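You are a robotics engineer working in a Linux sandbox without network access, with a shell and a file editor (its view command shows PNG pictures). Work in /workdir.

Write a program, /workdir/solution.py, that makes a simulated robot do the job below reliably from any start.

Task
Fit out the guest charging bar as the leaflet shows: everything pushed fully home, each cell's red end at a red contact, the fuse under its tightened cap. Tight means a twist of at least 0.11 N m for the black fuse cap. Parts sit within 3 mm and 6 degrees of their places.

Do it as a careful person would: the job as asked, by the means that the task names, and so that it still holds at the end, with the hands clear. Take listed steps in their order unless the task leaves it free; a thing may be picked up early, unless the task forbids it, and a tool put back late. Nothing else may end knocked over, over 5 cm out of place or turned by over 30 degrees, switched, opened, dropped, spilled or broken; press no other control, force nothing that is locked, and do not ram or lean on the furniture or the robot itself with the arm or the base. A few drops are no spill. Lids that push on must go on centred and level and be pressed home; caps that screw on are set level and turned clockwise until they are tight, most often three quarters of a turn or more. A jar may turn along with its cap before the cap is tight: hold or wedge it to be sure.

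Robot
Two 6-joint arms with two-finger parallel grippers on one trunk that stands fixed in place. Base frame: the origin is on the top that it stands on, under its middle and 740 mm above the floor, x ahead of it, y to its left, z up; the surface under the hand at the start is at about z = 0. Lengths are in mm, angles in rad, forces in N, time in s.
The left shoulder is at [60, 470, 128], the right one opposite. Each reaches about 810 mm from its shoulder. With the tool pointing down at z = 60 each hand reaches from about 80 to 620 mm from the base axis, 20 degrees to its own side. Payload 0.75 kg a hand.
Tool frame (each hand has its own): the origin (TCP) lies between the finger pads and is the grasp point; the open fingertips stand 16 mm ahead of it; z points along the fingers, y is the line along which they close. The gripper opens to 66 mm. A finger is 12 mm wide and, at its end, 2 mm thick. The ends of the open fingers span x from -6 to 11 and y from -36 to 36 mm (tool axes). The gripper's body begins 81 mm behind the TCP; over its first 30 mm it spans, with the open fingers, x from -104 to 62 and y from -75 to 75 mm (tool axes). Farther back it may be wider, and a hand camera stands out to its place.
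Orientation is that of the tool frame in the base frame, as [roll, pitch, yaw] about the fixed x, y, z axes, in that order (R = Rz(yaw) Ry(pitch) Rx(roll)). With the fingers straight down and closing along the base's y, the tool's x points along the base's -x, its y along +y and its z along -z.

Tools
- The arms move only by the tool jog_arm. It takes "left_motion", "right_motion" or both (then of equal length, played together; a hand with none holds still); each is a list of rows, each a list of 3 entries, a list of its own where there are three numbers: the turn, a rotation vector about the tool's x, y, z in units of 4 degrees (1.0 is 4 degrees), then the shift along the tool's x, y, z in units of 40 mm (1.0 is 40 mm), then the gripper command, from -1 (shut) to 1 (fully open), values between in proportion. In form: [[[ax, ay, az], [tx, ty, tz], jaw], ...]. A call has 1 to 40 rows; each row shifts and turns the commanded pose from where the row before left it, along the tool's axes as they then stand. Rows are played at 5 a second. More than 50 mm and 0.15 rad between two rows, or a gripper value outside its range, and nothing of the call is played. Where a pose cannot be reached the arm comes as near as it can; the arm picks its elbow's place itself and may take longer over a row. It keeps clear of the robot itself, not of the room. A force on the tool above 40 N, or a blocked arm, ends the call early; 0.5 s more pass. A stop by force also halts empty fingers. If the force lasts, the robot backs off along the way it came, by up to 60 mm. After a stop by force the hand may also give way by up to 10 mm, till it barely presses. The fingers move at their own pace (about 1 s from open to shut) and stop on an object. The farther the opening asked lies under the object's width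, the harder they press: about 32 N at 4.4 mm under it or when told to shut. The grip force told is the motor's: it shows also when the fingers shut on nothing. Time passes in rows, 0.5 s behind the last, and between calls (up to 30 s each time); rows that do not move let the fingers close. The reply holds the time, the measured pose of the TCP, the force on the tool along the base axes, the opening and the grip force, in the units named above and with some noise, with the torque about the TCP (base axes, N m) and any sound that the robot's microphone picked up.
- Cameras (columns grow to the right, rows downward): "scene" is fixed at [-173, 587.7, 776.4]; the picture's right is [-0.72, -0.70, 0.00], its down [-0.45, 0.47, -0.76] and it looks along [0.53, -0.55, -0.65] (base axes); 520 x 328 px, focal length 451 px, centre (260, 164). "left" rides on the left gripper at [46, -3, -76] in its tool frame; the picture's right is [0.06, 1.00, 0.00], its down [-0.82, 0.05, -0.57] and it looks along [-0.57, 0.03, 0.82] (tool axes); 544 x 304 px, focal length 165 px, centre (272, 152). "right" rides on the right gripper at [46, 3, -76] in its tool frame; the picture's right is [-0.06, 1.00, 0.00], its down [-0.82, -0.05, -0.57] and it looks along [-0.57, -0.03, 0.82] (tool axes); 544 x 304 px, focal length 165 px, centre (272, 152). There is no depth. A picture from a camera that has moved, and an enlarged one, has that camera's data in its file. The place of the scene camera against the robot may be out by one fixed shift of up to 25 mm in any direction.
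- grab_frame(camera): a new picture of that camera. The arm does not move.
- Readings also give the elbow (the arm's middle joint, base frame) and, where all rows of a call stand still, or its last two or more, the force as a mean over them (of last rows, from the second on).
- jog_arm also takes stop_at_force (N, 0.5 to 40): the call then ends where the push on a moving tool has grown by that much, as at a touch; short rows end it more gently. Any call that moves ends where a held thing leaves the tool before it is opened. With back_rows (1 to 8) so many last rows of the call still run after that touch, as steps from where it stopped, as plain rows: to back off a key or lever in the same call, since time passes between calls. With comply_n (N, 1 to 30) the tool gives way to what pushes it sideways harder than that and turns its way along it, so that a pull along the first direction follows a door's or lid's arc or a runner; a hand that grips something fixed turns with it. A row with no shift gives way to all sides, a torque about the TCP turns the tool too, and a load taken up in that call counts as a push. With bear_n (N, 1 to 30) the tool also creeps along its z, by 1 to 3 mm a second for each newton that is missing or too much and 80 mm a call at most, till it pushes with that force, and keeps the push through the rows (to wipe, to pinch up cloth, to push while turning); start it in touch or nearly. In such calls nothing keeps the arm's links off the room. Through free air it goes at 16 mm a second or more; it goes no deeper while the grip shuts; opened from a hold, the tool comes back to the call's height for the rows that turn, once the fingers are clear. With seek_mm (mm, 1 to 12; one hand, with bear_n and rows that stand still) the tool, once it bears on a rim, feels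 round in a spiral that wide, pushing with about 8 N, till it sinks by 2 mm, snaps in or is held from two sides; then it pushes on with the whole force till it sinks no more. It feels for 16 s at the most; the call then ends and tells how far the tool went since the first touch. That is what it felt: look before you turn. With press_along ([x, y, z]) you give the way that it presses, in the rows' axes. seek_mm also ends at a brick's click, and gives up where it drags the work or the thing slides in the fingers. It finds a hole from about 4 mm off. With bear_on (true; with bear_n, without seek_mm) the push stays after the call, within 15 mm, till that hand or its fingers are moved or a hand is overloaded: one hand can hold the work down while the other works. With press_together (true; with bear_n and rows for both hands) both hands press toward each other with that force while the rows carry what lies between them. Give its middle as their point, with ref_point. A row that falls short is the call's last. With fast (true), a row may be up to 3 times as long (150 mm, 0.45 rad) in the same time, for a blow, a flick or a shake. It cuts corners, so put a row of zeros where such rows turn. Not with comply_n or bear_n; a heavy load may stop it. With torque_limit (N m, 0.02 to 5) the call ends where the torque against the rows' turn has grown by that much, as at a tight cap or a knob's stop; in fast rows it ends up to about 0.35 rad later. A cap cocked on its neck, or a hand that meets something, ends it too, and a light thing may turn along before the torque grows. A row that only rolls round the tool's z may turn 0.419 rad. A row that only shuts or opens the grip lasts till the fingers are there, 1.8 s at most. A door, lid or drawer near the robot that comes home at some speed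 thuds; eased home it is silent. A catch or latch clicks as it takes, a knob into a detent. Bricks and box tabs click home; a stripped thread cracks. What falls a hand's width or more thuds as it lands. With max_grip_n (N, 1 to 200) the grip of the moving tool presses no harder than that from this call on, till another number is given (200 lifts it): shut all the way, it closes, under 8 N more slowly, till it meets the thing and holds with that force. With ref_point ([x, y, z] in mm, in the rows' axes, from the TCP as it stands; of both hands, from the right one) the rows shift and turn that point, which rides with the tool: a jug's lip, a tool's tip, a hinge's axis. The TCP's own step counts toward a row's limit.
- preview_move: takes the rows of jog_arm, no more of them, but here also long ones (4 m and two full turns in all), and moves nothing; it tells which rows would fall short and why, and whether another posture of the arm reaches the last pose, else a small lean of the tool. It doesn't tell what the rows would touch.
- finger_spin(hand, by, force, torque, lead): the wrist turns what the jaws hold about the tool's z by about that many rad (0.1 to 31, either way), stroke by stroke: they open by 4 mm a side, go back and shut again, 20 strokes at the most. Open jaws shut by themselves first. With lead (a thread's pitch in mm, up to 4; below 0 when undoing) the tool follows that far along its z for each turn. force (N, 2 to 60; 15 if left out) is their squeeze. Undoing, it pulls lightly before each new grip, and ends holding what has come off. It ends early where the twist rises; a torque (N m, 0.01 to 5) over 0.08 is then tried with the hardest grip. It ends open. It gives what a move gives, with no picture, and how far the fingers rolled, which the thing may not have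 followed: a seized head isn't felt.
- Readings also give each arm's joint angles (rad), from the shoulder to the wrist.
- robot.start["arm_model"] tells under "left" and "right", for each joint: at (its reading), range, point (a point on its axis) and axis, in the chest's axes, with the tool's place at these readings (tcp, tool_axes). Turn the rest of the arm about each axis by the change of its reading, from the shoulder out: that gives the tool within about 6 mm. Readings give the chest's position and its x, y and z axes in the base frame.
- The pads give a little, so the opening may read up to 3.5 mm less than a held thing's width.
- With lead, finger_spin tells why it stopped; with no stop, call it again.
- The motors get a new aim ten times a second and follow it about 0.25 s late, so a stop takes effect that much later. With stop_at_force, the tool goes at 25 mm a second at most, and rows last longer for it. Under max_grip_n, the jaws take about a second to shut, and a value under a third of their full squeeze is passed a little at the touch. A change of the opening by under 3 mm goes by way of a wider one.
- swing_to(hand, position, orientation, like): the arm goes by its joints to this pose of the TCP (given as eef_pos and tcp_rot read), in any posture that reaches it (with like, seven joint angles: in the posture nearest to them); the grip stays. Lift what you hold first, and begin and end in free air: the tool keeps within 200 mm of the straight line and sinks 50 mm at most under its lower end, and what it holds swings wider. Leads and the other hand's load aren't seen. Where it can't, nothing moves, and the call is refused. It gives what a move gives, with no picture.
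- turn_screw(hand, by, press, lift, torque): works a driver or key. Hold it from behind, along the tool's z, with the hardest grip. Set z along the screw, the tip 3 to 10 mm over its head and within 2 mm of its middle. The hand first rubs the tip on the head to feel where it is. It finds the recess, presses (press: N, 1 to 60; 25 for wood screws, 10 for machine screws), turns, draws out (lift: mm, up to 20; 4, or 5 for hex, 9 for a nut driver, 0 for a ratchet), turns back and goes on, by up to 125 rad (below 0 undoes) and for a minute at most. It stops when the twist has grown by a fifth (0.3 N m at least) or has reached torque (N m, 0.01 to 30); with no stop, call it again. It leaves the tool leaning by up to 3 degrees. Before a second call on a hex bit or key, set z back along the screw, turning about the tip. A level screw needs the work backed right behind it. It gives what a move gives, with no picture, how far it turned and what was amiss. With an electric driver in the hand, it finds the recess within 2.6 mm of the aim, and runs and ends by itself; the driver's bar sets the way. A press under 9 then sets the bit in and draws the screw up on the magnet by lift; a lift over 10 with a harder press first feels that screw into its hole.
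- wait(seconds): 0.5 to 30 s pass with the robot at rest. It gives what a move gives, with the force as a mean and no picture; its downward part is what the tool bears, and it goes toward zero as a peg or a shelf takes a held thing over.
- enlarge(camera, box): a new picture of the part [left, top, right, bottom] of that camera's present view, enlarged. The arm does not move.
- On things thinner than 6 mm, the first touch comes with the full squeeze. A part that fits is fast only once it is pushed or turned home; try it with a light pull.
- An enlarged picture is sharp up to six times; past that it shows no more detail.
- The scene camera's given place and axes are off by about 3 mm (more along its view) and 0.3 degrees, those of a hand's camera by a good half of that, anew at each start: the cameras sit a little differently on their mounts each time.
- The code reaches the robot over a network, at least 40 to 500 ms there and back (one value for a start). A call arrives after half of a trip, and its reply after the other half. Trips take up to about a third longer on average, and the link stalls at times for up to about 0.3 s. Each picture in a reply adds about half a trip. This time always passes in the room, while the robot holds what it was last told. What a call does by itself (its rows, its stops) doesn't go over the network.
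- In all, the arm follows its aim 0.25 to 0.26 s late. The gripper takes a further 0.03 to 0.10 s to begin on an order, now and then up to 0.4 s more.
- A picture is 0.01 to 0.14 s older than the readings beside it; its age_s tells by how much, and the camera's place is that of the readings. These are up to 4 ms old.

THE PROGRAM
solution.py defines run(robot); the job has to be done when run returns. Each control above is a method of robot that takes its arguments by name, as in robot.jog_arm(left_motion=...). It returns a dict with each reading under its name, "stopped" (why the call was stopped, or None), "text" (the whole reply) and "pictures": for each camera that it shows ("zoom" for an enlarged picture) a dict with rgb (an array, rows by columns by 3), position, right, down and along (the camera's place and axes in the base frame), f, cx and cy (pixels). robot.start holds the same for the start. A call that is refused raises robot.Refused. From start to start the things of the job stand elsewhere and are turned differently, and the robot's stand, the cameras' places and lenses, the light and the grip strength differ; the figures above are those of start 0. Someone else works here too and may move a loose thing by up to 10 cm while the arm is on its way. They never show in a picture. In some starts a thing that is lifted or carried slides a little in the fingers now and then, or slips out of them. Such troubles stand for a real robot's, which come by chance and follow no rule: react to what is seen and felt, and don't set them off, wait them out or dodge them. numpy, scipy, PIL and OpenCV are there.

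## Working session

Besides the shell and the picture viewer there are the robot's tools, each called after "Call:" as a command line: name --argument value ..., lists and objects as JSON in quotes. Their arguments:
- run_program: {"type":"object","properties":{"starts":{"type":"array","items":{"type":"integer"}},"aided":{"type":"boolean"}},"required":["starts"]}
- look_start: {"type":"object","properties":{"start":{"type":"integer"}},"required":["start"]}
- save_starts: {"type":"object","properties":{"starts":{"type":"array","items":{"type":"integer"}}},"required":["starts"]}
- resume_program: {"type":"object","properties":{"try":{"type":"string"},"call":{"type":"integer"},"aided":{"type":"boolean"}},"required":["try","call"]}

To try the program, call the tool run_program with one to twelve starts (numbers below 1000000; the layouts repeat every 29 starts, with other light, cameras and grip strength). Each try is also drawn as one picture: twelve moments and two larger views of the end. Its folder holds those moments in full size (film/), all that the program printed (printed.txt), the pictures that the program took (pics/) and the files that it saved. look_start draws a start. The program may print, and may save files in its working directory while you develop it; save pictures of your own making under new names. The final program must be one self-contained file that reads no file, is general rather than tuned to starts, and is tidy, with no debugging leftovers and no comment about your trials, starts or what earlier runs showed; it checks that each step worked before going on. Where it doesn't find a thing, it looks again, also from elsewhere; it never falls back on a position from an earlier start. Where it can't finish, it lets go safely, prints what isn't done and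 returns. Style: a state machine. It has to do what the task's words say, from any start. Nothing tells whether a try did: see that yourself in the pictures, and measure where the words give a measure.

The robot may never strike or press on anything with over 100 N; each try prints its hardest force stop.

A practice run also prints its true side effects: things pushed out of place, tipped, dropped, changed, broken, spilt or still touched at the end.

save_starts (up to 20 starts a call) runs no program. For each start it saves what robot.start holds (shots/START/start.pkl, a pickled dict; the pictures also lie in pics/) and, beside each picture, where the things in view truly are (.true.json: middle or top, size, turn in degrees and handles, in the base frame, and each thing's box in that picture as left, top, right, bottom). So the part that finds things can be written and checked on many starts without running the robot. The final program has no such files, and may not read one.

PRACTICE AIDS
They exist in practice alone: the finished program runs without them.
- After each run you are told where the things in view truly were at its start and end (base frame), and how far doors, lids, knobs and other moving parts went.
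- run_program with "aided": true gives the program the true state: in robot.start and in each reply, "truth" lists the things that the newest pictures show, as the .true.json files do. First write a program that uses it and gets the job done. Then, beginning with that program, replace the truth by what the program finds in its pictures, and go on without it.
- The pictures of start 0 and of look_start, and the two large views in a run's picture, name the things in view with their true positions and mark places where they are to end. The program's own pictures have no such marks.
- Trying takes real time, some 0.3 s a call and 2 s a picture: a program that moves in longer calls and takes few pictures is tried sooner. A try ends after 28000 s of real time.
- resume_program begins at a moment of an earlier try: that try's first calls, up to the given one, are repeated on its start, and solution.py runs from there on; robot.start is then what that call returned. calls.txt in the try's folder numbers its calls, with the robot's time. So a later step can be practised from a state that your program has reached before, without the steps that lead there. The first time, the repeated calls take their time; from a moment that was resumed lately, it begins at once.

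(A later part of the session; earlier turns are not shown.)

```bash
sed -n 1960,2346p /workdir/solution.py
```

```text
    # finding

    def calibrate(self):
        for arm in self.rig.arms:
            self.rig.park(arm)
        for arm in self.rig.arms:
            self.rig.calibrate(arm)
        self.scene.leaflets = [self.scene.bar @ pose((330, y, 0)) for y in range(-800, 801, 400)]
        return State.SURVEY

    def survey(self):
        scene = self.scene
        views = self.rig.survey(SURVEY_SHIFTS[self.surveys % len(SURVEY_SHIFTS)])
        self.surveys += 1
        loose = sorted(scene.loose, key=plainness)
        for part in loose:
            part.frame = None
        block = find_block(views, scene)
        scene.block, scene.clutter = scene.block if block is None else block, []
        scene.leaflets = find_leaflets(views, scene) or scene.leaflets
        if scene.block is None:
            raise Setback("the block is not to be seen")
        scene.clutter = find_clutter(views, scene)
        for part in loose:
            fit = find_part(part, views, scene)
            part.frame = fit.frame if fit.sureness > (0.15 if part is self.part and self.surveys > 1 else 0.25) else None
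        return State.CHOOSE

    def choose(self):
        if not self.scene.loose:
            return State.INSPECT
        self.part = self.scene.loose[0]
        if self.part.frame is None:
            self.part.ruled_out = self.part.ruled_out[2:]
            raise Setback("it is not to be seen")
        return State.LOCATE

    def locate(self):
        part, scene = self.part, self.scene
        core = apply(part.frame, 0.7 * part.shape.hull + 0.3 * part.shape.centre)
        self.views = self.rig.look_twice(part.middle, 170, part.shape.radius + 35, core, part)
        fit = pinpoint(part, self.views, scene) if self.views else Fit(part.frame)
        self.support = fit.support
        if fit.sureness < part.least_support * (1 - 0.02 * part.setbacks):
            return State.SEARCH
        part.frame = fit.frame
        for other in scene.parts:
            if other is not part and not other.seated and other.frame is not None and norm(other.middle - part.middle) < 70:
                fit = fit_part(other, self.views, [other.frame], scene, 6)
                other.frame = fit.frame if fit.sureness > 0.4 else other.frame
        return State.PLAN

    def search(self):
        """Look around the place where the part was believed to be."""
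        part, place = self.part, self.part.middle * (1, 1, 0) + 25 * EZ
        part.rule_out()
        views = self.rig.look_twice(place, 270, 135, place + circle(70, 0, count=12), part)
        fit = find_part(part, views, self.scene)
        part.frame = fit.frame if fit.sureness > 0.25 else None
        raise Setback("it was not where it had been")

    def plan(self):
        """Plan the next carry. If no grip reaches the part, a neighbour is taken aside, or the fingers may nudge things."""
        part, scene, arms = self.part, self.scene, self.rig.arms
        if part is not scene.loose[0]:
            self.leg = Planner(part, scene, arms).leg_aside() or Planner(part, scene, arms, 2.0).leg_aside()
        else:
            self.leg = Planner(part, scene, arms).first_leg()
            others = [other for other in scene.loose[1:] if other.frame is not None and not other.setbacks and other.stopovers < 2]
            ends = np.array([part.middle, scene.seat_of(part)[:3, 3]])
            for other in sorted(others, key=lambda other: norm(ends - other.middle).min())[:3] if self.leg is None else ():
                if Planner(part, scene, arms, without=other).first_leg():
                    self.part = other
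                    return State.LOCATE
            self.leg = self.leg or Planner(part, scene, arms, 2.0 + 0.5 * min(part.setbacks, 4)).first_leg()
        if self.leg is None:
            if part.setbacks % 2 and self.support < 0.6:
                part.rule_out()
            raise Setback("no grip reaches it")
        self.arm = self.leg.arm
        return State.APPROACH

    # picking up

    def approach(self):
        """Come up to the grip in steps, and see after each that the part is still there."""
        arm, part, grip = self.arm, self.part, self.leg.grip
        others = self.scene.things(part, TRUNK)
        part.failures.append(part.frame @ grip.tool)
        arm.set_jaw(room_cost(part.frame @ grip.tool, grip.width, others, 4.0)[1])
        self.rig.travel(arm, route_to(arm, part.frame @ grip.tool @ pose(-BACK * EZ), self.scene.things()))
        for back, spread in ((BACK, 5.0), (36.0, 2.5)):
            if back < BACK:
                self.low = True
                unless_stopped(arm.glide(part.frame @ grip.tool @ pose(-back * EZ), 12))
            self.views.append(arm.photograph(part.middle + (part.shape.radius + 10) * sphere_points(30)))
            reaches = narrowing(spread, self.views[-1:], part.frame)
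            fit = fit_shape(self.views, part.shape, part.frame, reaches, (part.frame, stiffness(spread, 0.05)), others, 1.2)
            here = fit_shape(self.views[-1:], part.shape, fit.frame, reaches[-1:], (fit.frame, stiffness(0.5, 0.01)), others)
            colour = colour_share(part, fit.frame, self.views[-1], others)
            if here.length > 15 and (here.support < 0.2 or colour < 0.25):
                raise Setback("it is no longer there")
            part.frame = fit.frame
        return State.GRIP

    def grip(self):
        arm, part, grip = self.arm, self.part, self.leg.grip
        goal = part.frame @ grip.tool
        for back, tolerance in ((18, 1.5), (0, 0.8)):
            arm.settle(goal @ pose(-back * EZ), apply(goal, (10 - back) * EZ), tolerance)
            miss = arm.miss(goal @ pose(-back * EZ), apply(goal, 10 * EZ))
            if norm(miss) > 3.5:
                raise Setback("the fingers met something")
        slack = 5 if self.leg.seats else max(5, 0.18 * grip.width)
        for squeeze, margin in ((8, 6), (9 if grip.gentle else 200, 3)):
            arm.set_jaw(0, max_grip_n=squeeze)
            if not max(grip.width - slack, 2.0) < arm.opening < grip.width + margin:
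                arm.set_jaw(max(arm.opening, grip.width) + 8, max_grip_n=200)
                raise Setback("the fingers did not close on it as planned")
        part.failures.pop()
        self.hold, self.base = Hold(arm, part, grip), self.scene.base_of(part)[1]
        arm.heard = part.sounds if self.entered else ""
        return State.PRESS if self.entered else State.CARRY

    def carry(self):
        arm, part, hold = self.arm, self.part, self.hold
        hold.check(arm.glide(shifted(arm.tool, LIFT * EZ), 7))
        if not self.leg.seats:
            return State.SET_DOWN
        self.bring(shifted(self.leg.goal, (part.entry + HOVER) * EZ))
        self.sight(4.0)
        tool = self.tool_at(0)
        room = clearance(apply(tool, np.vstack([both_fingers(FINGER_POINTS, arm.opening), BODY_POINTS])), self.scene.things(part))
        if room < -1.0 or leeway(arm.joints_for(tool)) < -0.03 or hold.support < 0.15:
            raise Setback("it lies askew in the fingers")
        return State.INSERT

    def bring(self, frame):
        self.rig.travel(self.arm, route_to(self.arm, self.hold.tool_for(frame), self.scene.things(self.part), self.hold.load))
        self.hold.check()

    def set_down(self):
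        arm, hold, goal = self.arm, self.hold, self.leg.goal
        self.bring(shifted(goal, LIFT * EZ))
        view = arm.photograph(apply(hold.frame, self.part.shape.hull * 1.3))
        hold.sight(view, [])
        for height, pace in ((8, 10), (-1, 3)):
            hold.check(arm.glide(hold.tool_for(shifted(goal, height * EZ)), pace))
        self.let_go()
        self.part.stopovers += 1
        return State.CHOOSE if self.part.setbacks < MOST_SETBACKS and self.part.stopovers < MOST_STOPOVERS else State.FINISH

    def let_go(self):
        arm, hold = self.arm, self.hold
        self.part.frame, self.hold = hold.frame, None
        arm.set_jaw(room_cost(arm.tool, max(hold.grip.width, arm.opening), self.scene.things(self.part), 4.0, 0)[1])
        self.back_off()

    def back_off(self):
        """Draw the hand back along the fingers, or upward where there is no room for that."""
        if self.low:
            arm, tool = self.arm, self.arm.tool
            behind = tool @ pose(-BACK * EZ)
            free = leeway(arm.joints_for(behind)) > -0.02 and clearance(apply(behind, BODY_POINTS), self.scene.things()) > 2
            self.low = False
            arm.glide(behind if free else shifted(tool, LIFT * EZ), 11)

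    # seating

    @property
    def seat(self):
        return self.part.nearest_alike(self.base @ self.part.seat, self.hold.frame)

    @property
    def offset(self):
        """Where the held part's leading end is against its place in the seat."""
        end = min(self.part.shape.low[2], 0) * EZ * (self.part.fitting is not CLIP)
        return apply(self.hold.frame, end) - apply(self.seat, end)

    @property
    def entered(self):
        return norm(self.offset[:2]) < 5 and -6 < self.offset[2] < self.part.entry - self.part.fitting.depth \
            and angle_between(self.hold.frame, self.seat) < 0.3

    @property
    def snapped(self):
        return self.arm.heard.rfind("snap") > self.arm.heard.rfind("pop")

    def tool_at(self, height, aside=(0, 0)):
        return self.hold.tool_for(shifted(self.seat, np.r_[aside, height]))

    def sight(self, spread):
        """See the held part and what it goes into in one picture."""
        part, hold, shape = self.part, self.hold, self.scene.base_of(self.part)[0]
        view = self.arm.photograph(np.vstack([apply(hold.frame, part.shape.hull), self.seat[:3, 3] + box(64, 64, 1)]))
        others = self.scene.things(part, part.host, BAR, TRUNK)
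        hold.sight(view, others + [(shape, self.base)])
        self.base = see_base(part, view, self.base, hold.frame, self.scene, spread)

    def insert(self):
        """Lower the part lightly on its opening, and again a little aside, till it sinks in."""
        arm, part, aim = self.arm, self.part, Aim(self.part.play, self.arm.tool[:3, 1])
        for _ in range(14):
            self.hold.check(arm.glide(self.tool_at(part.entry + 7)))
            self.sight(2.0)
            aside = aim.best()
            mouth = self.seat[:3, 3] + np.r_[aside, 2.5]
            arm.settle(self.tool_at(part.entry + 2.5, aside), mouth, 0.3 + 0.35 * part.play)
            before = self.offset
            for depth in (7, 10):
                self.hold.check(arm.glide(self.tool_at(part.entry - depth, aside), 3, (-2 * EZ, mouth)))
                if self.entered or self.offset[2] > part.entry - 1.5:
                    break
            if self.entered and self.truly_entered():
                return State.PRESS
            aim.missed(aside, before[:2], self.offset[:2])
            if part.fitting is SCREW:   # a turn back frees a cap that has caught on the neck
                arm.roll(-0.12)
        part.failures.append(self.tool_at(0))
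        raise Setback("it does not go in")

    def truly_entered(self):
        """A part may have slid in the fingers instead. Unless it sank deep with little force, it is looked at."""
        part, light = self.part, self.arm.bearing < 13.5
        if part.fitting is DROP or light and self.offset[2] < part.entry - 4.5:
            return light
        self.sight(2.0)
        return self.entered

    def press(self):
        """Set the part straight and push it, harder each time, till it snaps; and once more unless it is at its stop."""
        arm, part = self.arm, self.part
        if angle_between(self.hold.frame, self.seat) > 2.5 * DEG:
            arm.glide(self.tool_at(self.offset[2]), 3, (-2 * EZ, self.seat[:3, 3]))
        for force in part.fitting.forces[1 if self.snapped and part.doubts else 0:]:
            self.push(force, 0.5)
            if self.snapped or not self.entered:
                break
        if self.snapped and self.entered and (self.offset[2] > -0.4 or arm.bearing < part.fitting.last + 3):
            force = min(force + 5, part.fitting.last)
            self.push(force, 0.5)
        for _ in range(3):
            if part.fitting is DROP and self.offset[2] > 1.5 and arm.bearing < 14:
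                self.push(force, 1.0)
        arm.glide(self.centred(), 3, (-np.clip(force - arm.bearing + 5, 1, force) * EZ, self.seat[:3, 3]))
        if part.fitting.snaps and not self.snapped:
            self.sight(2.0)
            if not self.entered:
                raise Setback("it has slid off its seat")
        return State.TIGHTEN if part.fitting is SCREW else State.RELEASE

    def centred(self):
        """The tool's pose; as a USB plug leans with the hand, for that one it is shifted back over the port."""
        drift = (self.arm.tool - self.tool_at(0))[:3, 3] * (1, 1, 0) * (self.part.fitting is USB)
        return shifted(self.arm.tool, -np.clip(drift, -3.5, 3.5))

    def push(self, force, share):
        """Bear down on the part while going that share of what is left of its way."""
        self.hold.check()
        self.arm.glide(shifted(self.centred(), -max(share * self.offset[2], 0.5) * EZ), 3, (-force * EZ, self.seat[:3, 3]), rest=2)

    def tighten(self):
        """Run the cap down in strokes with a grip light enough to slip, and try it with a firm one where it stops."""
        arm, part, tight = self.arm, self.part, False
        part.frame, self.hold = self.seat, None
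        for stroke in range(8):
            arm.set_jaw(35)
            arm.roll(-2.75 - arm.joints[5])
            over = pose(apply(part.frame, (27 - min(stroke, 3)) * EZ), axes_from(-part.frame[:3, 2], arm.tool[:3, 1]))
            arm.settle(over, over[:3, 3], 0.7)
            arm.set_jaw(0, max_grip_n=12)
            arm.glide(shifted(arm.tool, -1.5 * EZ), 3, (-2 * EZ, over[:3, 3]))
            stopped = arm.roll(4.9, torque_limit=0.07)
            tight = (stopped or stroke > 3) and self.twist_tight()
            if tight or arm.opening < 15:
                break
        arm.set_jaw(36, max_grip_n=200)
        self.back_off()
        if not tight:
            raise Setback("it does not get tight")
        return State.CHECK

    def twist_tight(self):
        """Twist in small steps with the full grip. Returns whether the cap has borne the torque."""
        arm, twists = self.arm, []
        arm.set_jaw(0, max_grip_n=200)
        while len(twists) < 20 and arm.joints[5] < HIGHEST[5]:
            arm.roll(0.04)
            twists.append(arm.twist)
            if sum(twists[-3:]) / 3 > TIGHT:
                return True
        return False

    def release(self):
        self.let_go()
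        return State.CHECK

    def seen_home(self, part, view, rise=2.0):
        """Whether a view shows the part in its seat, no higher than by rise. Its pose is set to what is seen."""
        scene, (shape, known) = self.scene, self.scene.base_of(part)
        base = see_base(part, view, known, scene.seat_of(part), scene, 5.0)
        seat = part.nearest_alike(base @ part.seat, part.frame)
        others = scene.things(part, part.host, BAR, TRUNK) + [(shape, base)]
        fit = best_fit([view], part.shape, [seat, shifted(seat, 4 * EZ)], 3, (seat, stiffness((0.8, 0.8, 4), 0.06)), others)
        middle = pose(part.shape.centre)
        off = gap(part.nearest_alike(fit.frame, seat) @ middle, seat @ middle) / (1 + min(0.2 * part.doubts, 0.5))
        colour = colour_share(part, fit.frame, view, others)
        home = fit.support > 0.3 and colour > 0.3 and norm(off[:2]) < 2.0 and off[2] < rise and norm(off[3:]) < 4 * DEG
        part.frame = scene.seat_of(part) if home else known @ inv(base) @ fit.frame
        return home

    def about_seat(self, part):
        seat = self.scene.seat_of(part)
        return np.vstack([apply(seat, part.shape.hull * 1.2), seat[:3, 3] + box(90, 90, 1)])

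    def confirm_home(self, part, rise=2.0):
        """Measure the part from one side, and if need be from another."""
        seat = self.scene.seat_of(part)[:3, 3]
        dislike = 4 * self.rig.hidden(seat, 170, seat + lathe([(10, 2), (10, 12)], count=6), part) + 6 * VIEW_WAYS[:, 2]
        for _ in range(2):
            view = self.rig.look_at(seat, 170, self.about_seat(part), dislike)[1]
            if view:
                if self.seen_home(part, view, rise):
                    return
                dislike += 4 * ramp(VIEW_WAYS @ unit(view.camera[:3, 3] - seat), 0.3, 0.9)
        self.part, part.seated = part, False
        part.doubts += 1
        raise Setback("it is not home")

    def check(self):
        """A part that has not snapped, or does not look right from where the hand is, is measured from the side."""
        part, snapped = self.part, self.snapped
        part.sounds = self.arm.heard
        if not (snapped and self.seen_home(part, self.arm.photograph(self.about_seat(part)))):
            self.confirm_home(part, 1.3 if part.fitting.snaps and not snapped else 2.0)
        part.seated = True
        return State.CHOOSE

    def inspect(self):
        """See that everything that shows is still in its seat."""
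        targets = apply(self.scene.bar, [(0, y, 60) for y in (130, -40, -205)])
        for k, target in enumerate(targets):
            parts = [part for part in self.scene.parts[1:] if norm(targets - part.middle).argmin() == k]
            points = np.vstack([self.about_seat(part) for part in parts])
            view = self.rig.look_at(target, 220, points, 5 * norm(VIEW_WAYS - unit((-1, 0, 1.5))), 1.0)[1]
            for part in parts:
                if not (view and self.seen_home(part, view)):
                    self.confirm_home(part)
        return State.FINISH

    # when things go wrong

    def recover(self):
        arm, part, hold = self.arm, self.part, self.hold
        if hold and not hold.lost and not self.entered and not arm.glide(shifted(arm.tool, 25 * EZ)):
            goals = places_to_leave(part, self.scene, arm, hold.frame, hold.inside, hold.grip.width)
            for goal in itertools.islice(goals, 12 if part.setbacks <= MOST_SETBACKS else 0):
                if route_to(arm, hold.tool_for(shifted(goal, LIFT * EZ)), self.scene.things(part), hold.load):
                    self.leg = Leg(arm, hold.grip, goal, False)
                    return State.SET_DOWN
            self.lower()
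        if hold:
            self.let_go()
        self.back_off()
        if part.setbacks >= MOST_SETBACKS:
            return State.FINISH
        if not self.scene.leaflets:
            return State.CALIBRATE
        if part.setbacks % 4 == 3 and part.frame is not None and not hold and not part.doubts and self.support < 0.55:
            part.rule_out()
        return State.SURVEY if part.frame is None else State.CHOOSE

    def lower(self):
        """Take the held part straight down as far as there is room."""
        arm, things = self.arm, self.scene.things(self.part)
        points = apply(arm.tool, np.vstack([self.hold.load, both_fingers(FINGER_POINTS, arm.opening), BODY_POINTS]))
        depth = next(depth for depth in itertools.count(0, 2) if clearance(points - depth * EZ, things) < 2)
        arm.glide(shifted(arm.tool, -depth * EZ), 5)

    def finish(self):
        for arm in self.rig.arms:
            self.rig.park(arm)
        return State.DONE


def run(robot):
    Job(robot).run()
```

Call:
run_program --starts '[377,378,379,380,381,382,383,384,385,386,387,388]'

```text
start 377: the program ran to its end; ended at 1043 s after 548 calls; force stops 0; side effects: none; picture: runs/038_start377/film.png
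truly, at the start (base frame, mm): ceramic fuse middle [378.0, -245.0, 20.0], turned 90.0 degrees; white usb charger middle [295.0, -12.0, 28.0], turned 90.0 degrees; black usb charger middle [266.0, 238.0, 19.0], turned 64.0 degrees; red travel adaptor middle [348.0, 0.0, 29.0], turned 90.0 degrees; silver battery charger middle [348.0, -90.0, 34.0], turned 90.0 degrees; green blanking plug middle [294.0, 88.0, 14.0], turned -89.0 degrees; yellow night light middle [291.0, -134.0, 30.0], turned -38.0 degrees; teal mini fan middle [416.0, 35.0, 55.0], turned 90.0 degrees; blue flat-pin charger middle [293.0, -250.0, 23.0], turned -178.0 degrees; purple cell middle [390.0, -185.0, 35.0], turned -90.0 degrees; purple cell middle [428.0, -185.0, 35.0], turned 90.0 degrees; black fuse cap middle [319.0, -376.0, 13.0], turned -1.0 degrees; plug block middle [378.0, -40.0, 18.0], turned -90.0 degrees; yellow disc middle [370.0, -470.0, 13.0], turned -70.0 degrees; blue disc middle [240.0, -470.0, 16.0], turned -70.0 degrees; charging bar leaflet middle [564.0, -56.0, 133.0], turned -89.0 degrees
truly, at the end (base frame, mm): ceramic fuse middle [230.0, -272.0, 45.0], turned 60.0 degrees; white usb charger middle [230.0, 144.0, 51.0], turned -90.0 degrees; black usb charger middle [230.0, 56.0, 51.0], turned -90.0 degrees; red travel adaptor middle [230.0, -32.0, 45.0], turned -90.0 degrees; silver battery charger middle [230.0, -120.0, 50.0], turned 90.0 degrees; green blanking plug middle [230.0, -208.0, 40.0], turned 90.0 degrees; yellow night light middle [230.0, 144.0, 101.0], turned -89.0 degrees; teal mini fan middle [230.0, 57.0, 111.0], turned 90.0 degrees; blue flat-pin charger middle [230.0, -32.0, 75.0], turned 90.0 degrees; purple cell middle [242.0, -120.0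, 73.0], turned 90.0 degrees; purple cell middle [217.0, -120.0, 73.0], turned 90.0 degrees; black fuse cap middle [230.0, -272.0, 53.0], turned -26.0 degrees; blue disc middle [240.0, -470.0, 16.0], turned -70.0 degrees; circuit board middle [266.0, 359.0, 24.0], turned -90.0 degrees; battery case middle [245.0, 580.0, 11.0], turned -90.0 degrees; yellow fuse middle [316.0, 359.0, 23.0], turned -90.0 degrees
black USB charger, check: it is not home
yellow night light, check: it is not home
The bar is fitted out.

start 378: the program ran to its end; ended at 941 s after 484 calls; force stops 0; side effects: none; picture: runs/038_start378/film.png
truly, at the start (base frame, mm): ceramic fuse middle [378.0, -195.0, 20.0], turned 90.0 degrees; white usb charger middle [314.0, 283.0, 13.0], turned 179.0 degrees; black usb charger middle [295.0, 154.0, 28.0], turned -90.0 degrees; red travel adaptor middle [348.0, 50.0, 29.0], turned 90.0 degrees; silver battery charger middle [348.0, -40.0, 34.0], turned 90.0 degrees; green blanking plug middle [428.0, -288.0, 19.0], turned -39.0 degrees; yellow night light middle [416.0, 165.0, 45.0], turned 90.0 degrees; teal mini fan middle [416.0, 85.0, 55.0], turned 90.0 degrees; blue flat-pin charger middle [416.0, 5.0, 31.0], turned 90.0 degrees; purple cell middle [390.0, -135.0, 35.0], turned -90.0 degrees; purple cell middle [429.0, -152.0, 35.0], turned -90.0 degrees; black fuse cap middle [489.0, -296.0, 13.0], turned 14.0 degrees; plug block middle [378.0, 10.0, 18.0], turned -90.0 degrees; charging bar leaflet middle [578.0, -18.0, 133.0], turned -89.0 degrees; thumb screw middle [312.0, 363.0, 19.0], turned 90.0 degrees; thumb screw middle [268.0, 363.0, 19.0], turned 90.0 degrees
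truly, at the end (base frame, mm): ceramic fuse middle [230.0, -221.0, 45.0], turned 31.0 degrees; white usb charger middle [230.0, 194.0, 51.0], turned 90.0 degrees; black usb charger middle [230.0, 106.0, 51.0], turned 90.0 degrees; red travel adaptor middle [230.0, 18.0, 45.0], turned -90.0 degrees; silver battery charger middle [230.0, -70.0, 50.0], turned 90.0 degrees; green blanking plug middle [230.0, -158.0, 40.0], turned -90.0 degrees; yellow night light middle [230.0, 194.0, 101.0], turned 91.0 degrees; teal mini fan middle [230.0, 106.0, 111.0], turned 90.0 degrees; blue flat-pin charger middle [230.0, 19.0, 75.0], turned 90.0 degrees; purple cell middle [217.0, -70.0, 73.0], turned 90.0 degrees; purple cell middle [242.0, -70.0, 74.0], turned 90.0 degrees; black fuse cap middle [230.0, -222.0, 53.0], turned 156.0 degrees; circuit board middle [266.0, 409.0, 24.0], turned -90.0 degrees; yellow fuse middle [316.0, 409.0, 23.0], turned -90.0 degrees; blue disc middle [240.0, -420.0, 16.0], turned -70.0 degrees; thumb screw middle [268.0, 363.0, 19.0], turned 90.0 degrees
The bar is fitted out.

start 379: the program ran to its end; ended at 978 s after 468 calls; force stops 0; side effects: none; picture: runs/038_start379/film.png
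truly, at the start (base frame, mm): ceramic fuse middle [378.0, -245.0, 20.0], turned 90.0 degrees; white usb charger middle [348.0, 150.0, 35.0], turned 90.0 degrees; black usb charger middle [404.0, 235.0, 13.0], turned -15.0 degrees; red travel adaptor middle [302.0, 14.0, 28.0], turned -123.0 degrees; silver battery charger middle [333.0, -309.0, 23.0], turned -87.0 degrees; green blanking plug middle [451.0, -334.0, 19.0], turned -118.0 degrees; yellow night light middle [465.0, 192.0, 30.0], turned -53.0 degrees; teal mini fan middle [416.0, 35.0, 55.0], turned 90.0 degrees; blue flat-pin charger middle [297.0, 83.0, 25.0], turned -90.0 degrees; purple cell middle [395.0, -226.0, 33.0], turned -76.0 degrees; purple cell middle [459.0, -185.0, 7.0], turned 89.0 degrees; black fuse cap middle [387.0, -334.0, 13.0], turned 165.0 degrees; plug block middle [378.0, -40.0, 18.0], turned -90.0 degrees; charging bar leaflet middle [566.0, -57.0, 133.0], turned -91.0 degrees; thumb screw middle [312.0, 313.0, 19.0], turned 90.0 degrees; thumb screw middle [268.0, 313.0, 19.0], turned 90.0 degrees
truly, at the end (base frame, mm): ceramic fuse middle [230.0, -273.0, 45.0], turned -29.0 degrees; white usb charger middle [230.0, 144.0, 51.0], turned 90.0 degrees; black usb charger middle [230.0, 56.0, 51.0], turned 90.0 degrees; red travel adaptor middle [230.0, -32.0, 45.0], turned 90.0 degrees; silver battery charger middle [230.0, -120.0, 50.0], turned 90.0 degrees; green blanking plug middle [230.0, -208.0, 40.0], turned 90.0 degrees; yellow night light middle [230.0, 144.0, 101.0], turned 91.0 degrees; teal mini fan middle [230.0, 57.0, 111.0], turned 89.0 degrees; blue flat-pin charger middle [230.0, -31.0, 75.0], turned 91.0 degrees; purple cell middle [217.0, -120.0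, 73.0], turned 90.0 degrees; purple cell middle [242.0, -120.0, 73.0], turned 90.0 degrees; black fuse cap middle [230.0, -272.0, 53.0], turned -67.0 degrees; blue disc middle [240.0, -470.0, 16.0], turned -70.0 degrees; battery case middle [245.0, 580.0, 11.0], turned -90.0 degrees; circuit board middle [266.0, 359.0, 24.0], turned -90.0 degrees; yellow fuse middle [316.0, 359.0, 23.0], turned -90.0 degrees
The bar is fitted out.

start 380: the program ran to its end; ended at 898 s after 444 calls; force stops 0; side effects: none; picture: runs/038_start380/film.png
truly, at the start (base frame, mm): ceramic fuse middle [393.0, -164.0, 20.0], turned 90.0 degrees; white usb charger middle [442.0, 312.0, 13.0], turned -77.0 degrees; black usb charger middle [299.0, 189.0, 20.0], turned -92.0 degrees; red travel adaptor middle [362.0, 81.0, 29.0], turned 90.0 degrees; silver battery charger middle [362.0, -9.0, 34.0], turned 90.0 degrees; green blanking plug middle [155.0, -149.0, 19.0], turned -49.0 degrees; yellow night light middle [352.0, 311.0, 30.0], turned 107.0 degrees; teal mini fan middle [430.0, 116.0, 55.0], turned 90.0 degrees; blue flat-pin charger middle [291.0, 251.0, 23.0], turned -86.0 degrees; purple cell middle [404.0, -104.0, 35.0], turned -90.0 degrees; purple cell middle [442.0, -104.0, 35.0], turned 90.0 degrees; black fuse cap middle [347.0, -267.0, 13.0], turned -6.0 degrees; plug block middle [392.0, 41.0, 18.0], turned -90.0 degrees; thumb screw middle [312.0, 413.0, 19.0], turned 90.0 degrees; thumb screw middle [268.0, 413.0, 19.0], turned 90.0 degrees; yellow fuse middle [316.0, 459.0, 23.0], turned -90.0 degrees
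truly, at the end (base frame, mm): ceramic fuse middle [230.0, -171.0, 45.0], turned 32.0 degrees; white usb charger middle [230.0, 244.0, 51.0], turned 90.0 degrees; black usb charger middle [230.0, 156.0, 51.0], turned 90.0 degrees; red travel adaptor middle [230.0, 68.0, 45.0], turned -90.0 degrees; silver battery charger middle [230.0, -20.0, 50.0], turned 90.0 degrees; green blanking plug middle [230.0, -108.0, 40.0], turned -90.0 degrees; yellow night light middle [230.0, 244.0, 101.0], turned 91.0 degrees; teal mini fan middle [230.0, 157.0, 111.0], turned 91.0 degrees; blue flat-pin charger middle [230.0, 68.0, 75.0], turned 90.0 degrees; purple cell middle [217.0, -20.0, 73.0], turned 90.0 degrees; purple cell middle [242.0, -20.0, 73.0], turned 90.0 degrees; black fuse cap middle [230.0, -172.0, 53.0], turned 134.0 degrees; circuit board middle [266.0, 459.0, 24.0], turned -90.0 degrees; thumb screw middle [268.0, 413.0, 19.0], turned 90.0 degrees; yellow fuse middle [316.0, 459.0, 23.0], turned -90.0 degrees; winder foot middle [250.0, -540.0, 58.0], turned -90.0 degrees
The bar is fitted out.

start 381: the program ran to its end; ended at 1201 s after 586 calls; force stops 0; side effects: none; picture: runs/038_start381/film.png
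truly, at the start (base frame, mm): ceramic fuse middle [378.0, -245.0, 20.0], turned 90.0 degrees; white usb charger middle [332.0, 225.0, 13.0], turned -17.0 degrees; black usb charger middle [348.0, 75.0, 35.0], turned 90.0 degrees; red travel adaptor middle [348.0, 0.0, 29.0], turned 90.0 degrees; silver battery charger middle [348.0, -90.0, 34.0], turned 90.0 degrees; green blanking plug middle [426.0, -348.0, 19.0], turned -29.0 degrees; yellow night light middle [426.0, 196.0, 30.0], turned 31.0 degrees; teal mini fan middle [416.0, 35.0, 55.0], turned 90.0 degrees; blue flat-pin charger middle [297.0, 173.0, 29.0], turned 30.0 degrees; purple cell middle [389.0, -185.0, 35.0], turned -90.0 degrees; purple cell middle [427.0, -185.0, 35.0], turned 90.0 degrees; black fuse cap middle [313.0, -373.0, 13.0], turned 123.0 degrees; plug block middle [378.0, -40.0, 18.0], turned -90.0 degrees; thumb screw middle [312.0, 313.0, 19.0], turned 90.0 degrees; thumb screw middle [268.0, 313.0, 19.0], turned 90.0 degrees; charging bar leaflet middle [579.0, -60.0, 133.0], turned -90.0 degrees
truly, at the end (base frame, mm): ceramic fuse middle [230.0, -272.0, 45.0], turned -158.0 degrees; white usb charger middle [230.0, 144.0, 51.0], turned -90.0 degrees; black usb charger middle [230.0, 56.0, 51.0], turned 90.0 degrees; red travel adaptor middle [230.0, -32.0, 45.0], turned -90.0 degrees; silver battery charger middle [230.0, -120.0, 50.0], turned 90.0 degrees; green blanking plug middle [230.0, -208.0, 40.0], turned 90.0 degrees; yellow night light middle [230.0, 144.0, 101.0], turned 90.0 degrees; teal mini fan middle [230.0, 56.0, 111.0], turned 90.0 degrees; blue flat-pin charger middle [230.0, -32.0, 75.0], turned 90.0 degrees; purple cell middle [242.0, -120.0, 73.0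], turned 90.0 degrees; purple cell middle [217.0, -120.0, 73.0], turned 90.0 degrees; black fuse cap middle [230.0, -272.0, 53.0], turned 115.0 degrees; blue disc middle [240.0, -470.0, 16.0], turned -70.0 degrees; circuit board middle [266.0, 359.0, 24.0], turned -90.0 degrees; battery case middle [245.0, 580.0, 11.0], turned -90.0 degrees; yellow fuse middle [316.0, 359.0, 23.0], turned -90.0 degrees
fuse, check: it is not home
purple cell, carry: stopped in row 14 (right hand): the held thing left the tool; the commanded pose is now th
purple cell, search: it was not where it had been
The bar is fitted out.

start 382: the program ran to its end; ended at 1096 s after 498 calls; force stops 0; side effects: none; picture: runs/038_start382/film.png
truly, at the start (base frame, mm): white usb charger middle [349.0, 320.0, 13.0], turned -145.0 degrees; black usb charger middle [469.0, 345.0, 13.0], turned 31.0 degrees; red travel adaptor middle [414.0, 81.0, 29.0], turned 89.0 degrees; silver battery charger middle [412.0, -9.0, 34.0], turned 89.0 degrees; green blanking plug middle [409.0, -99.0, 24.0], turned 89.0 degrees; yellow night light middle [348.0, 180.0, 12.0], turned -15.0 degrees; teal mini fan middle [482.0, 114.0, 55.0], turned 89.0 degrees; blue flat-pin charger middle [481.0, 34.0, 31.0], turned 89.0 degrees; purple cell middle [451.0, -105.0, 35.0], turned -91.0 degrees; purple cell middle [489.0, -124.0, 35.0], turned 97.0 degrees; black fuse cap middle [403.0, -280.0, 13.0], turned -67.0 degrees; plug block middle [443.0, 40.0, 18.0], turned -91.0 degrees; blue disc middle [290.0, -370.0, 16.0], turned -70.0 degrees; thumb screw middle [318.0, 413.0, 19.0], turned 90.0 degrees; yellow disc middle [420.0, -370.0, 13.0], turned -70.0 degrees; thumb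 screw middle [362.0, 413.0, 19.0], turned 90.0 degrees
truly, at the end (base frame, mm): white usb charger middle [280.0, 244.0, 51.0], turned 90.0 degrees; red travel adaptor middle [280.0, 68.0, 45.0], turned 90.0 degrees; silver battery charger middle [280.0, -20.0, 50.0], turned 90.0 degrees; green blanking plug middle [280.0, -108.0, 40.0], turned 90.0 degrees; yellow night light middle [280.0, 245.0, 101.0], turned 90.0 degrees; teal mini fan middle [280.0, 156.0, 111.0], turned 90.0 degrees; blue flat-pin charger middle [280.0, 69.0, 75.0], turned 91.0 degrees; black fuse cap middle [280.0, -172.0, 53.0], turned -143.0 degrees; circuit board middle [316.0, 459.0, 24.0], turned -90.0 degrees; thumb screw middle [318.0, 413.0, 19.0], turned 90.0 degrees; winder foot middle [300.0, -540.0, 58.0], turned -90.0 degrees; small parts block middle [330.0, 445.0, 10.0], turned -90.0 degrees; yellow fuse middle [366.0, 459.0, 23.0], turned -90.0 degrees; thumb screw middle [362.0, 413.0, 19.0], turned 90.0 degrees; blue disc middle [290.0, -370.0, 16.0], turned -70.0 degrees; battery case middle [295.0, 680.0, 11.0], turned -90.0 degrees
The bar is fitted out.

start 383: the program ran to its end; ended at 922 s after 480 calls; force stops 0; side effects: none; picture: runs/038_start383/film.png
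truly, at the start (base frame, mm): ceramic fuse middle [428.0, -195.0, 20.0], turned 90.0 degrees; white usb charger middle [384.0, 283.0, 13.0], turned -81.0 degrees; black usb charger middle [347.0, 28.0, 31.0], turned -111.0 degrees; red travel adaptor middle [457.0, 282.0, 18.0], turned -7.0 degrees; silver battery charger middle [398.0, -40.0, 34.0], turned 90.0 degrees; green blanking plug middle [470.0, -286.0, 19.0], turned -6.0 degrees; yellow night light middle [341.0, 103.0, 30.0], turned -7.0 degrees; teal mini fan middle [466.0, 85.0, 55.0], turned 90.0 degrees; blue flat-pin charger middle [347.0, -123.0, 25.0], turned -90.0 degrees; purple cell middle [440.0, -135.0, 35.0], turned -90.0 degrees; purple cell middle [478.0, -172.0, 33.0], turned -90.0 degrees; black fuse cap middle [388.0, -321.0, 13.0], turned 74.0 degrees; plug block middle [428.0, 10.0, 18.0], turned -90.0 degrees; thumb screw middle [318.0, 363.0, 19.0], turned 90.0 degrees; thumb screw middle [362.0, 363.0, 19.0], turned 90.0 degrees; small parts block middle [330.0, 395.0, 10.0], turned -90.0 degrees
truly, at the end (base frame, mm): ceramic fuse middle [280.0, -221.0, 45.0], turned 79.0 degrees; white usb charger middle [280.0, 194.0, 51.0], turned 90.0 degrees; black usb charger middle [280.0, 106.0, 51.0], turned -90.0 degrees; red travel adaptor middle [280.0, 18.0, 45.0], turned -90.0 degrees; silver battery charger middle [280.0, -70.0, 50.0], turned 90.0 degrees; green blanking plug middle [280.0, -158.0, 40.0], turned 90.0 degrees; yellow night light middle [280.0, 193.0, 101.0], turned 90.0 degrees; teal mini fan middle [280.0, 106.0, 111.0], turned 89.0 degrees; blue flat-pin charger middle [280.0, 18.0, 75.0], turned 90.0 degrees; purple cell middle [267.0, -70.0, 73.0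], turned 90.0 degrees; purple cell middle [292.0, -70.0, 73.0], turned 90.0 degrees; black fuse cap middle [280.0, -222.0, 53.0], turned -118.0 degrees; circuit board middle [316.0, 409.0, 24.0], turned -90.0 degrees; blue disc middle [290.0, -420.0, 16.0], turned -70.0 degrees; thumb screw middle [318.0, 363.0, 19.0], turned 90.0 degrees; winder foot middle [300.0, -590.0, 58.0], turned -90.0 degrees
black USB charger, carry: stopped in row 12 (left hand): the held thing left the tool; the commanded pose is n
black USB charger, search: it was not where it had been
The bar is fitted out.

start 384: the program ran to its end; ended at 1268 s after 631 calls; force stops 0; side effects: none; picture: runs/038_start384/film.png
truly, at the start (base frame, mm): white usb charger middle [398.0, 100.0, 35.0], turned 90.0 degrees; black usb charger middle [344.0, -210.0, 25.0], turned 90.0 degrees; red travel adaptor middle [350.0, -55.0, 25.0], turned -90.0 degrees; silver battery charger middle [379.0, -406.0, 29.0], turned -168.0 degrees; green blanking plug middle [468.0, -378.0, 19.0], turned 109.0 degrees; yellow night light middle [344.0, -143.0, 11.0], turned 171.0 degrees; teal mini fan middle [466.0, -15.0, 55.0], turned 90.0 degrees; blue flat-pin charger middle [466.0, -95.0, 31.0], turned 90.0 degrees; purple cell middle [457.0, -276.0, 31.0], turned -98.0 degrees; purple cell middle [477.0, -235.0, 35.0], turned 90.0 degrees; black fuse cap middle [570.0, -384.0, 13.0], turned 17.0 degrees; orange case lid middle [420.0, 530.0, 9.0], turned -90.0 degrees; battery case middle [295.0, 530.0, 11.0], turned -90.0 degrees; yellow fuse middle [366.0, 309.0, 23.0], turned -90.0 degrees; circuit board middle [316.0, 309.0, 24.0], turned -90.0 degrees; power bank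 leaflet middle [624.0, 530.0, 133.0], turned -90.0 degrees
truly, at the end (base frame, mm): white usb charger middle [280.0, 94.0, 51.0], turned -90.0 degrees; black usb charger middle [280.0, 6.0, 51.0], turned 90.0 degrees; red travel adaptor middle [280.0, -82.0, 45.0], turned 90.0 degrees; silver battery charger middle [280.0, -170.0, 50.0], turned 90.0 degrees; green blanking plug middle [280.0, -258.0, 40.0], turned -90.0 degrees; yellow night light middle [282.0, 93.0, 101.0], turned -90.0 degrees; teal mini fan middle [280.0, 6.0, 111.0], turned 90.0 degrees; blue flat-pin charger middle [280.0, -82.0, 75.0], turned 90.0 degrees; purple cell middle [267.0, -170.0, 73.0], turned 90.0 degrees; purple cell middle [292.0, -170.0, 73.0], turned 90.0 degrees; black fuse cap middle [280.0, -322.0, 53.0], turned 141.0 degrees; battery case middle [295.0, 530.0, 11.0], turned -90.0 degrees; blue disc middle [290.0, -520.0, 16.0], turned -70.0 degrees; circuit board middle [316.0, 309.0, 24.0], turned -90.0 degrees; orange case lid middle [420.0, 530.0, 9.0], turned -90.0 degrees; yellow fuse middle [366.0, 309.0, 23.0], turned -90.0 degrees
yellow night light, carry: stopped in row 4 (right hand): the held thing left the tool; the commanded pose is 
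yellow night light, set_down: it slipped out of the fingers
yellow night light, search: it was not where it had been
yellow night light, carry: stopped in row 3 (right hand): the held thing left the tool; the commanded pose is 
yellow night light, set_down: it slipped out of the fingers
yellow night light, search: it was not where it had been
The bar is fitted out.

start 385: the program ran to its end; ended at 927 s after 467 calls; force stops 0; side effects: none; picture: runs/038_start385/film.png
truly, at the start (base frame, mm): ceramic fuse middle [378.0, -295.0, 20.0], turned 90.0 degrees; white usb charger middle [348.0, 100.0, 35.0], turned 90.0 degrees; black usb charger middle [297.0, 194.0, 13.0], turned -2.0 degrees; red travel adaptor middle [348.0, -50.0, 29.0], turned 90.0 degrees; silver battery charger middle [348.0, -140.0, 34.0], turned 90.0 degrees; green blanking plug middle [294.0, -289.0, 21.0], turned 160.0 degrees; yellow night light middle [290.0, 40.0, 30.0], turned 34.0 degrees; teal mini fan middle [416.0, -15.0, 55.0], turned 90.0 degrees; blue flat-pin charger middle [416.0, -95.0, 31.0], turned 90.0 degrees; purple cell middle [389.0, -235.0, 35.0], turned -90.0 degrees; purple cell middle [427.0, -235.0, 35.0], turned 90.0 degrees; black fuse cap middle [438.0, -408.0, 13.0], turned 35.0 degrees; plug block middle [378.0, -90.0, 18.0], turned -90.0 degrees; yellow disc middle [370.0, -520.0, 13.0], turned -70.0 degrees; orange bearing ring middle [375.0, -615.0, 6.0], turned 90.0 degrees; blue disc middle [240.0, -520.0, 16.0], turned -70.0 degrees
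truly, at the end (base frame, mm): ceramic fuse middle [230.0, -321.0, 45.0], turned -16.0 degrees; white usb charger middle [230.0, 94.0, 51.0], turned -90.0 degrees; black usb charger middle [230.0, 6.0, 51.0], turned -90.0 degrees; red travel adaptor middle [230.0, -82.0, 45.0], turned 90.0 degrees; silver battery charger middle [230.0, -170.0, 50.0], turned 90.0 degrees; green blanking plug middle [230.0, -258.0, 40.0], turned -90.0 degrees; yellow night light middle [230.0, 94.0, 101.0], turned 88.0 degrees; teal mini fan middle [231.0, 6.0, 111.0], turned 90.0 degrees; blue flat-pin charger middle [230.0, -82.0, 75.0], turned 90.0 degrees; purple cell middle [217.0, -170.0, 73.0], turned 89.0 degrees; purple cell middle [242.0, -170.0, 73.0], turned 90.0 degrees; black fuse cap middle [230.0, -322.0, 53.0], turned 72.0 degrees; battery case middle [245.0, 530.0, 11.0], turned -90.0 degrees; blue disc middle [240.0, -520.0, 16.0], turned -70.0 degrees; orange case lid middle [370.0, 530.0, 9.0], turned -90.0 degrees; yellow disc middle [370.0, -520.0, 13.0], turned -70.0 degrees
The bar is fitted out.

start 386: the program ran to its end; ended at 947 s after 490 calls; force stops 0; side effects: none; picture: runs/038_start386/film.png
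truly, at the start (base frame, mm): ceramic fuse middle [378.0, -245.0, 20.0], turned 90.0 degrees; white usb charger middle [330.0, 232.0, 13.0], turned 101.0 degrees; black usb charger middle [465.0, 221.0, 13.0], turned -110.0 degrees; red travel adaptor middle [348.0, 0.0, 29.0], turned 90.0 degrees; silver battery charger middle [348.0, -90.0, 34.0], turned 90.0 degrees; green blanking plug middle [382.0, -344.0, 19.0], turned 19.0 degrees; yellow night light middle [296.0, -8.0, 26.0], turned -92.0 degrees; teal mini fan middle [416.0, 35.0, 55.0], turned 90.0 degrees; blue flat-pin charger middle [468.0, -49.0, 20.0], turned 179.0 degrees; purple cell middle [389.0, -185.0, 35.0], turned -90.0 degrees; purple cell middle [427.0, -185.0, 35.0], turned 90.0 degrees; black fuse cap middle [464.0, -396.0, 13.0], turned 8.0 degrees; plug block middle [378.0, -40.0, 18.0], turned -90.0 degrees; charging bar leaflet middle [581.0, -75.0, 133.0], turned -90.0 degrees; thumb screw middle [268.0, 313.0, 19.0], turned 90.0 degrees; thumb screw middle [312.0, 313.0, 19.0], turned 90.0 degrees
truly, at the end (base frame, mm): ceramic fuse middle [230.0, -273.0, 45.0], turned 91.0 degrees; white usb charger middle [230.0, 144.0, 51.0], turned 90.0 degrees; black usb charger middle [230.0, 56.0, 51.0], turned 90.0 degrees; red travel adaptor middle [230.0, -32.0, 45.0], turned -90.0 degrees; silver battery charger middle [230.0, -120.0, 50.0], turned 90.0 degrees; green blanking plug middle [230.0, -208.0, 40.0], turned 90.0 degrees; yellow night light middle [230.0, 144.0, 101.0], turned -90.0 degrees; teal mini fan middle [230.0, 58.0, 111.0], turned 91.0 degrees; blue flat-pin charger middle [230.0, -32.0, 75.0], turned -92.0 degrees; purple cell middle [243.0, -120.0, 73.0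], turned 90.0 degrees; purple cell middle [217.0, -120.0, 73.0], turned 90.0 degrees; black fuse cap middle [230.0, -272.0, 53.0], turned 113.0 degrees; blue disc middle [240.0, -470.0, 16.0], turned -70.0 degrees; circuit board middle [266.0, 359.0, 24.0], turned -90.0 degrees; battery case middle [245.0, 580.0, 11.0], turned -90.0 degrees; yellow fuse middle [316.0, 359.0, 23.0], turned -90.0 degrees
The bar is fitted out.

start 387: the program ran to its end; ended at 832 s after 450 calls; force stops 0; side effects: none; picture: runs/038_start387/film.png
truly, at the start (base frame, mm): ceramic fuse middle [428.0, -245.0, 20.0], turned 90.0 degrees; white usb charger middle [356.0, 228.0, 13.0], turned -110.0 degrees; black usb charger middle [349.0, 117.0, 34.0], turned 27.0 degrees; red travel adaptor middle [398.0, 0.0, 29.0], turned 90.0 degrees; silver battery charger middle [398.0, -90.0, 34.0], turned 90.0 degrees; green blanking plug middle [228.0, -360.0, 19.0], turned -123.0 degrees; yellow night light middle [428.0, 245.0, 30.0], turned -135.0 degrees; teal mini fan middle [466.0, 35.0, 55.0], turned 90.0 degrees; blue flat-pin charger middle [508.0, 200.0, 23.0], turned -88.0 degrees; purple cell middle [439.0, -185.0, 35.0], turned -90.0 degrees; purple cell middle [477.0, -185.0, 35.0], turned 90.0 degrees; black fuse cap middle [540.0, -308.0, 13.0], turned 177.0 degrees; thumb screw middle [318.0, 313.0, 19.0], turned 90.0 degrees; thumb screw middle [362.0, 313.0, 19.0], turned 90.0 degrees; plug block middle [428.0, -40.0, 18.0], turned -90.0 degrees; small parts block middle [330.0, 345.0, 10.0], turned -90.0 degrees
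truly, at the end (base frame, mm): ceramic fuse middle [280.0, -272.0, 45.0], turned -81.0 degrees; white usb charger middle [280.0, 144.0, 51.0], turned 90.0 degrees; black usb charger middle [280.0, 56.0, 51.0], turned 90.0 degrees; red travel adaptor middle [280.0, -32.0, 45.0], turned 90.0 degrees; silver battery charger middle [280.0, -120.0, 50.0], turned 90.0 degrees; green blanking plug middle [280.0, -208.0, 40.0], turned -90.0 degrees; yellow night light middle [280.0, 144.0, 101.0], turned 91.0 degrees; teal mini fan middle [280.0, 57.0, 111.0], turned 89.0 degrees; blue flat-pin charger middle [280.0, -31.0, 75.0], turned -90.0 degrees; purple cell middle [267.0, -120.0, 73.0], turned 90.0 degrees; purple cell middle [292.0, -120.0, 73.0], turned 90.0 degrees; black fuse cap middle [280.0, -272.0, 53.0], turned -147.0 degrees; blue disc middle [290.0, -470.0, 16.0], turned -70.0 degrees; battery case middle [295.0, 580.0, 11.0], turned -90.0 degrees; circuit board middle [316.0, 359.0, 24.0], turned -90.0 degrees; yellow fuse middle [366.0, 359.0, 23.0], turned -90.0 degrees
The bar is fitted out.

start 388: the program ran to its end; ended at 847 s after 446 calls; force stops 0; side effects: none; picture: runs/038_start388/film.png
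truly, at the start (base frame, mm): ceramic fuse middle [378.0, -195.0, 20.0], turned 90.0 degrees; white usb charger middle [389.0, 292.0, 13.0], turned -87.0 degrees; black usb charger middle [348.0, 125.0, 35.0], turned 90.0 degrees; red travel adaptor middle [348.0, 50.0, 29.0], turned 90.0 degrees; silver battery charger middle [348.0, -40.0, 34.0], turned 90.0 degrees; green blanking plug middle [383.0, -316.0, 19.0], turned -55.0 degrees; yellow night light middle [297.0, 228.0, 30.0], turned 128.0 degrees; teal mini fan middle [416.0, 85.0, 55.0], turned 90.0 degrees; blue flat-pin charger middle [416.0, 5.0, 31.0], turned 90.0 degrees; purple cell middle [390.0, -135.0, 35.0], turned -90.0 degrees; purple cell middle [428.0, -135.0, 35.0], turned 90.0 degrees; black fuse cap middle [395.0, -248.0, 13.0], turned -5.0 degrees; plug block middle [378.0, 10.0, 18.0], turned -90.0 degrees; charging bar leaflet middle [563.0, 30.0, 133.0], turned -90.0 degrees; thumb screw middle [312.0, 363.0, 19.0], turned 90.0 degrees; thumb screw middle [268.0, 363.0, 19.0], turned 90.0 degrees
truly, at the end (base frame, mm): ceramic fuse middle [230.0, -222.0, 45.0], turned -121.0 degrees; white usb charger middle [230.0, 194.0, 51.0], turned 90.0 degrees; black usb charger middle [230.0, 106.0, 51.0], turned 90.0 degrees; red travel adaptor middle [230.0, 18.0, 45.0], turned -90.0 degrees; silver battery charger middle [230.0, -70.0, 50.0], turned 90.0 degrees; green blanking plug middle [230.0, -158.0, 40.0], turned 90.0 degrees; yellow night light middle [230.0, 194.0, 101.0], turned 90.0 degrees; teal mini fan middle [230.0, 106.0, 111.0], turned 90.0 degrees; blue flat-pin charger middle [230.0, 19.0, 75.0], turned 90.0 degrees; purple cell middle [217.0, -70.0, 73.0],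 turned 90.0 degrees; purple cell middle [242.0, -70.0, 73.0], turned 90.0 degrees; black fuse cap middle [230.0, -222.0, 53.0], turned 59.0 degrees; circuit board middle [266.0, 409.0, 24.0], turned -90.0 degrees; yellow fuse middle [316.0, 409.0, 23.0], turned -90.0 degrees; blue disc middle [240.0, -420.0, 16.0], turned -70.0 degrees; thumb screw middle [268.0, 363.0, 19.0], turned 90.0 degrees
The bar is fitted out.
```

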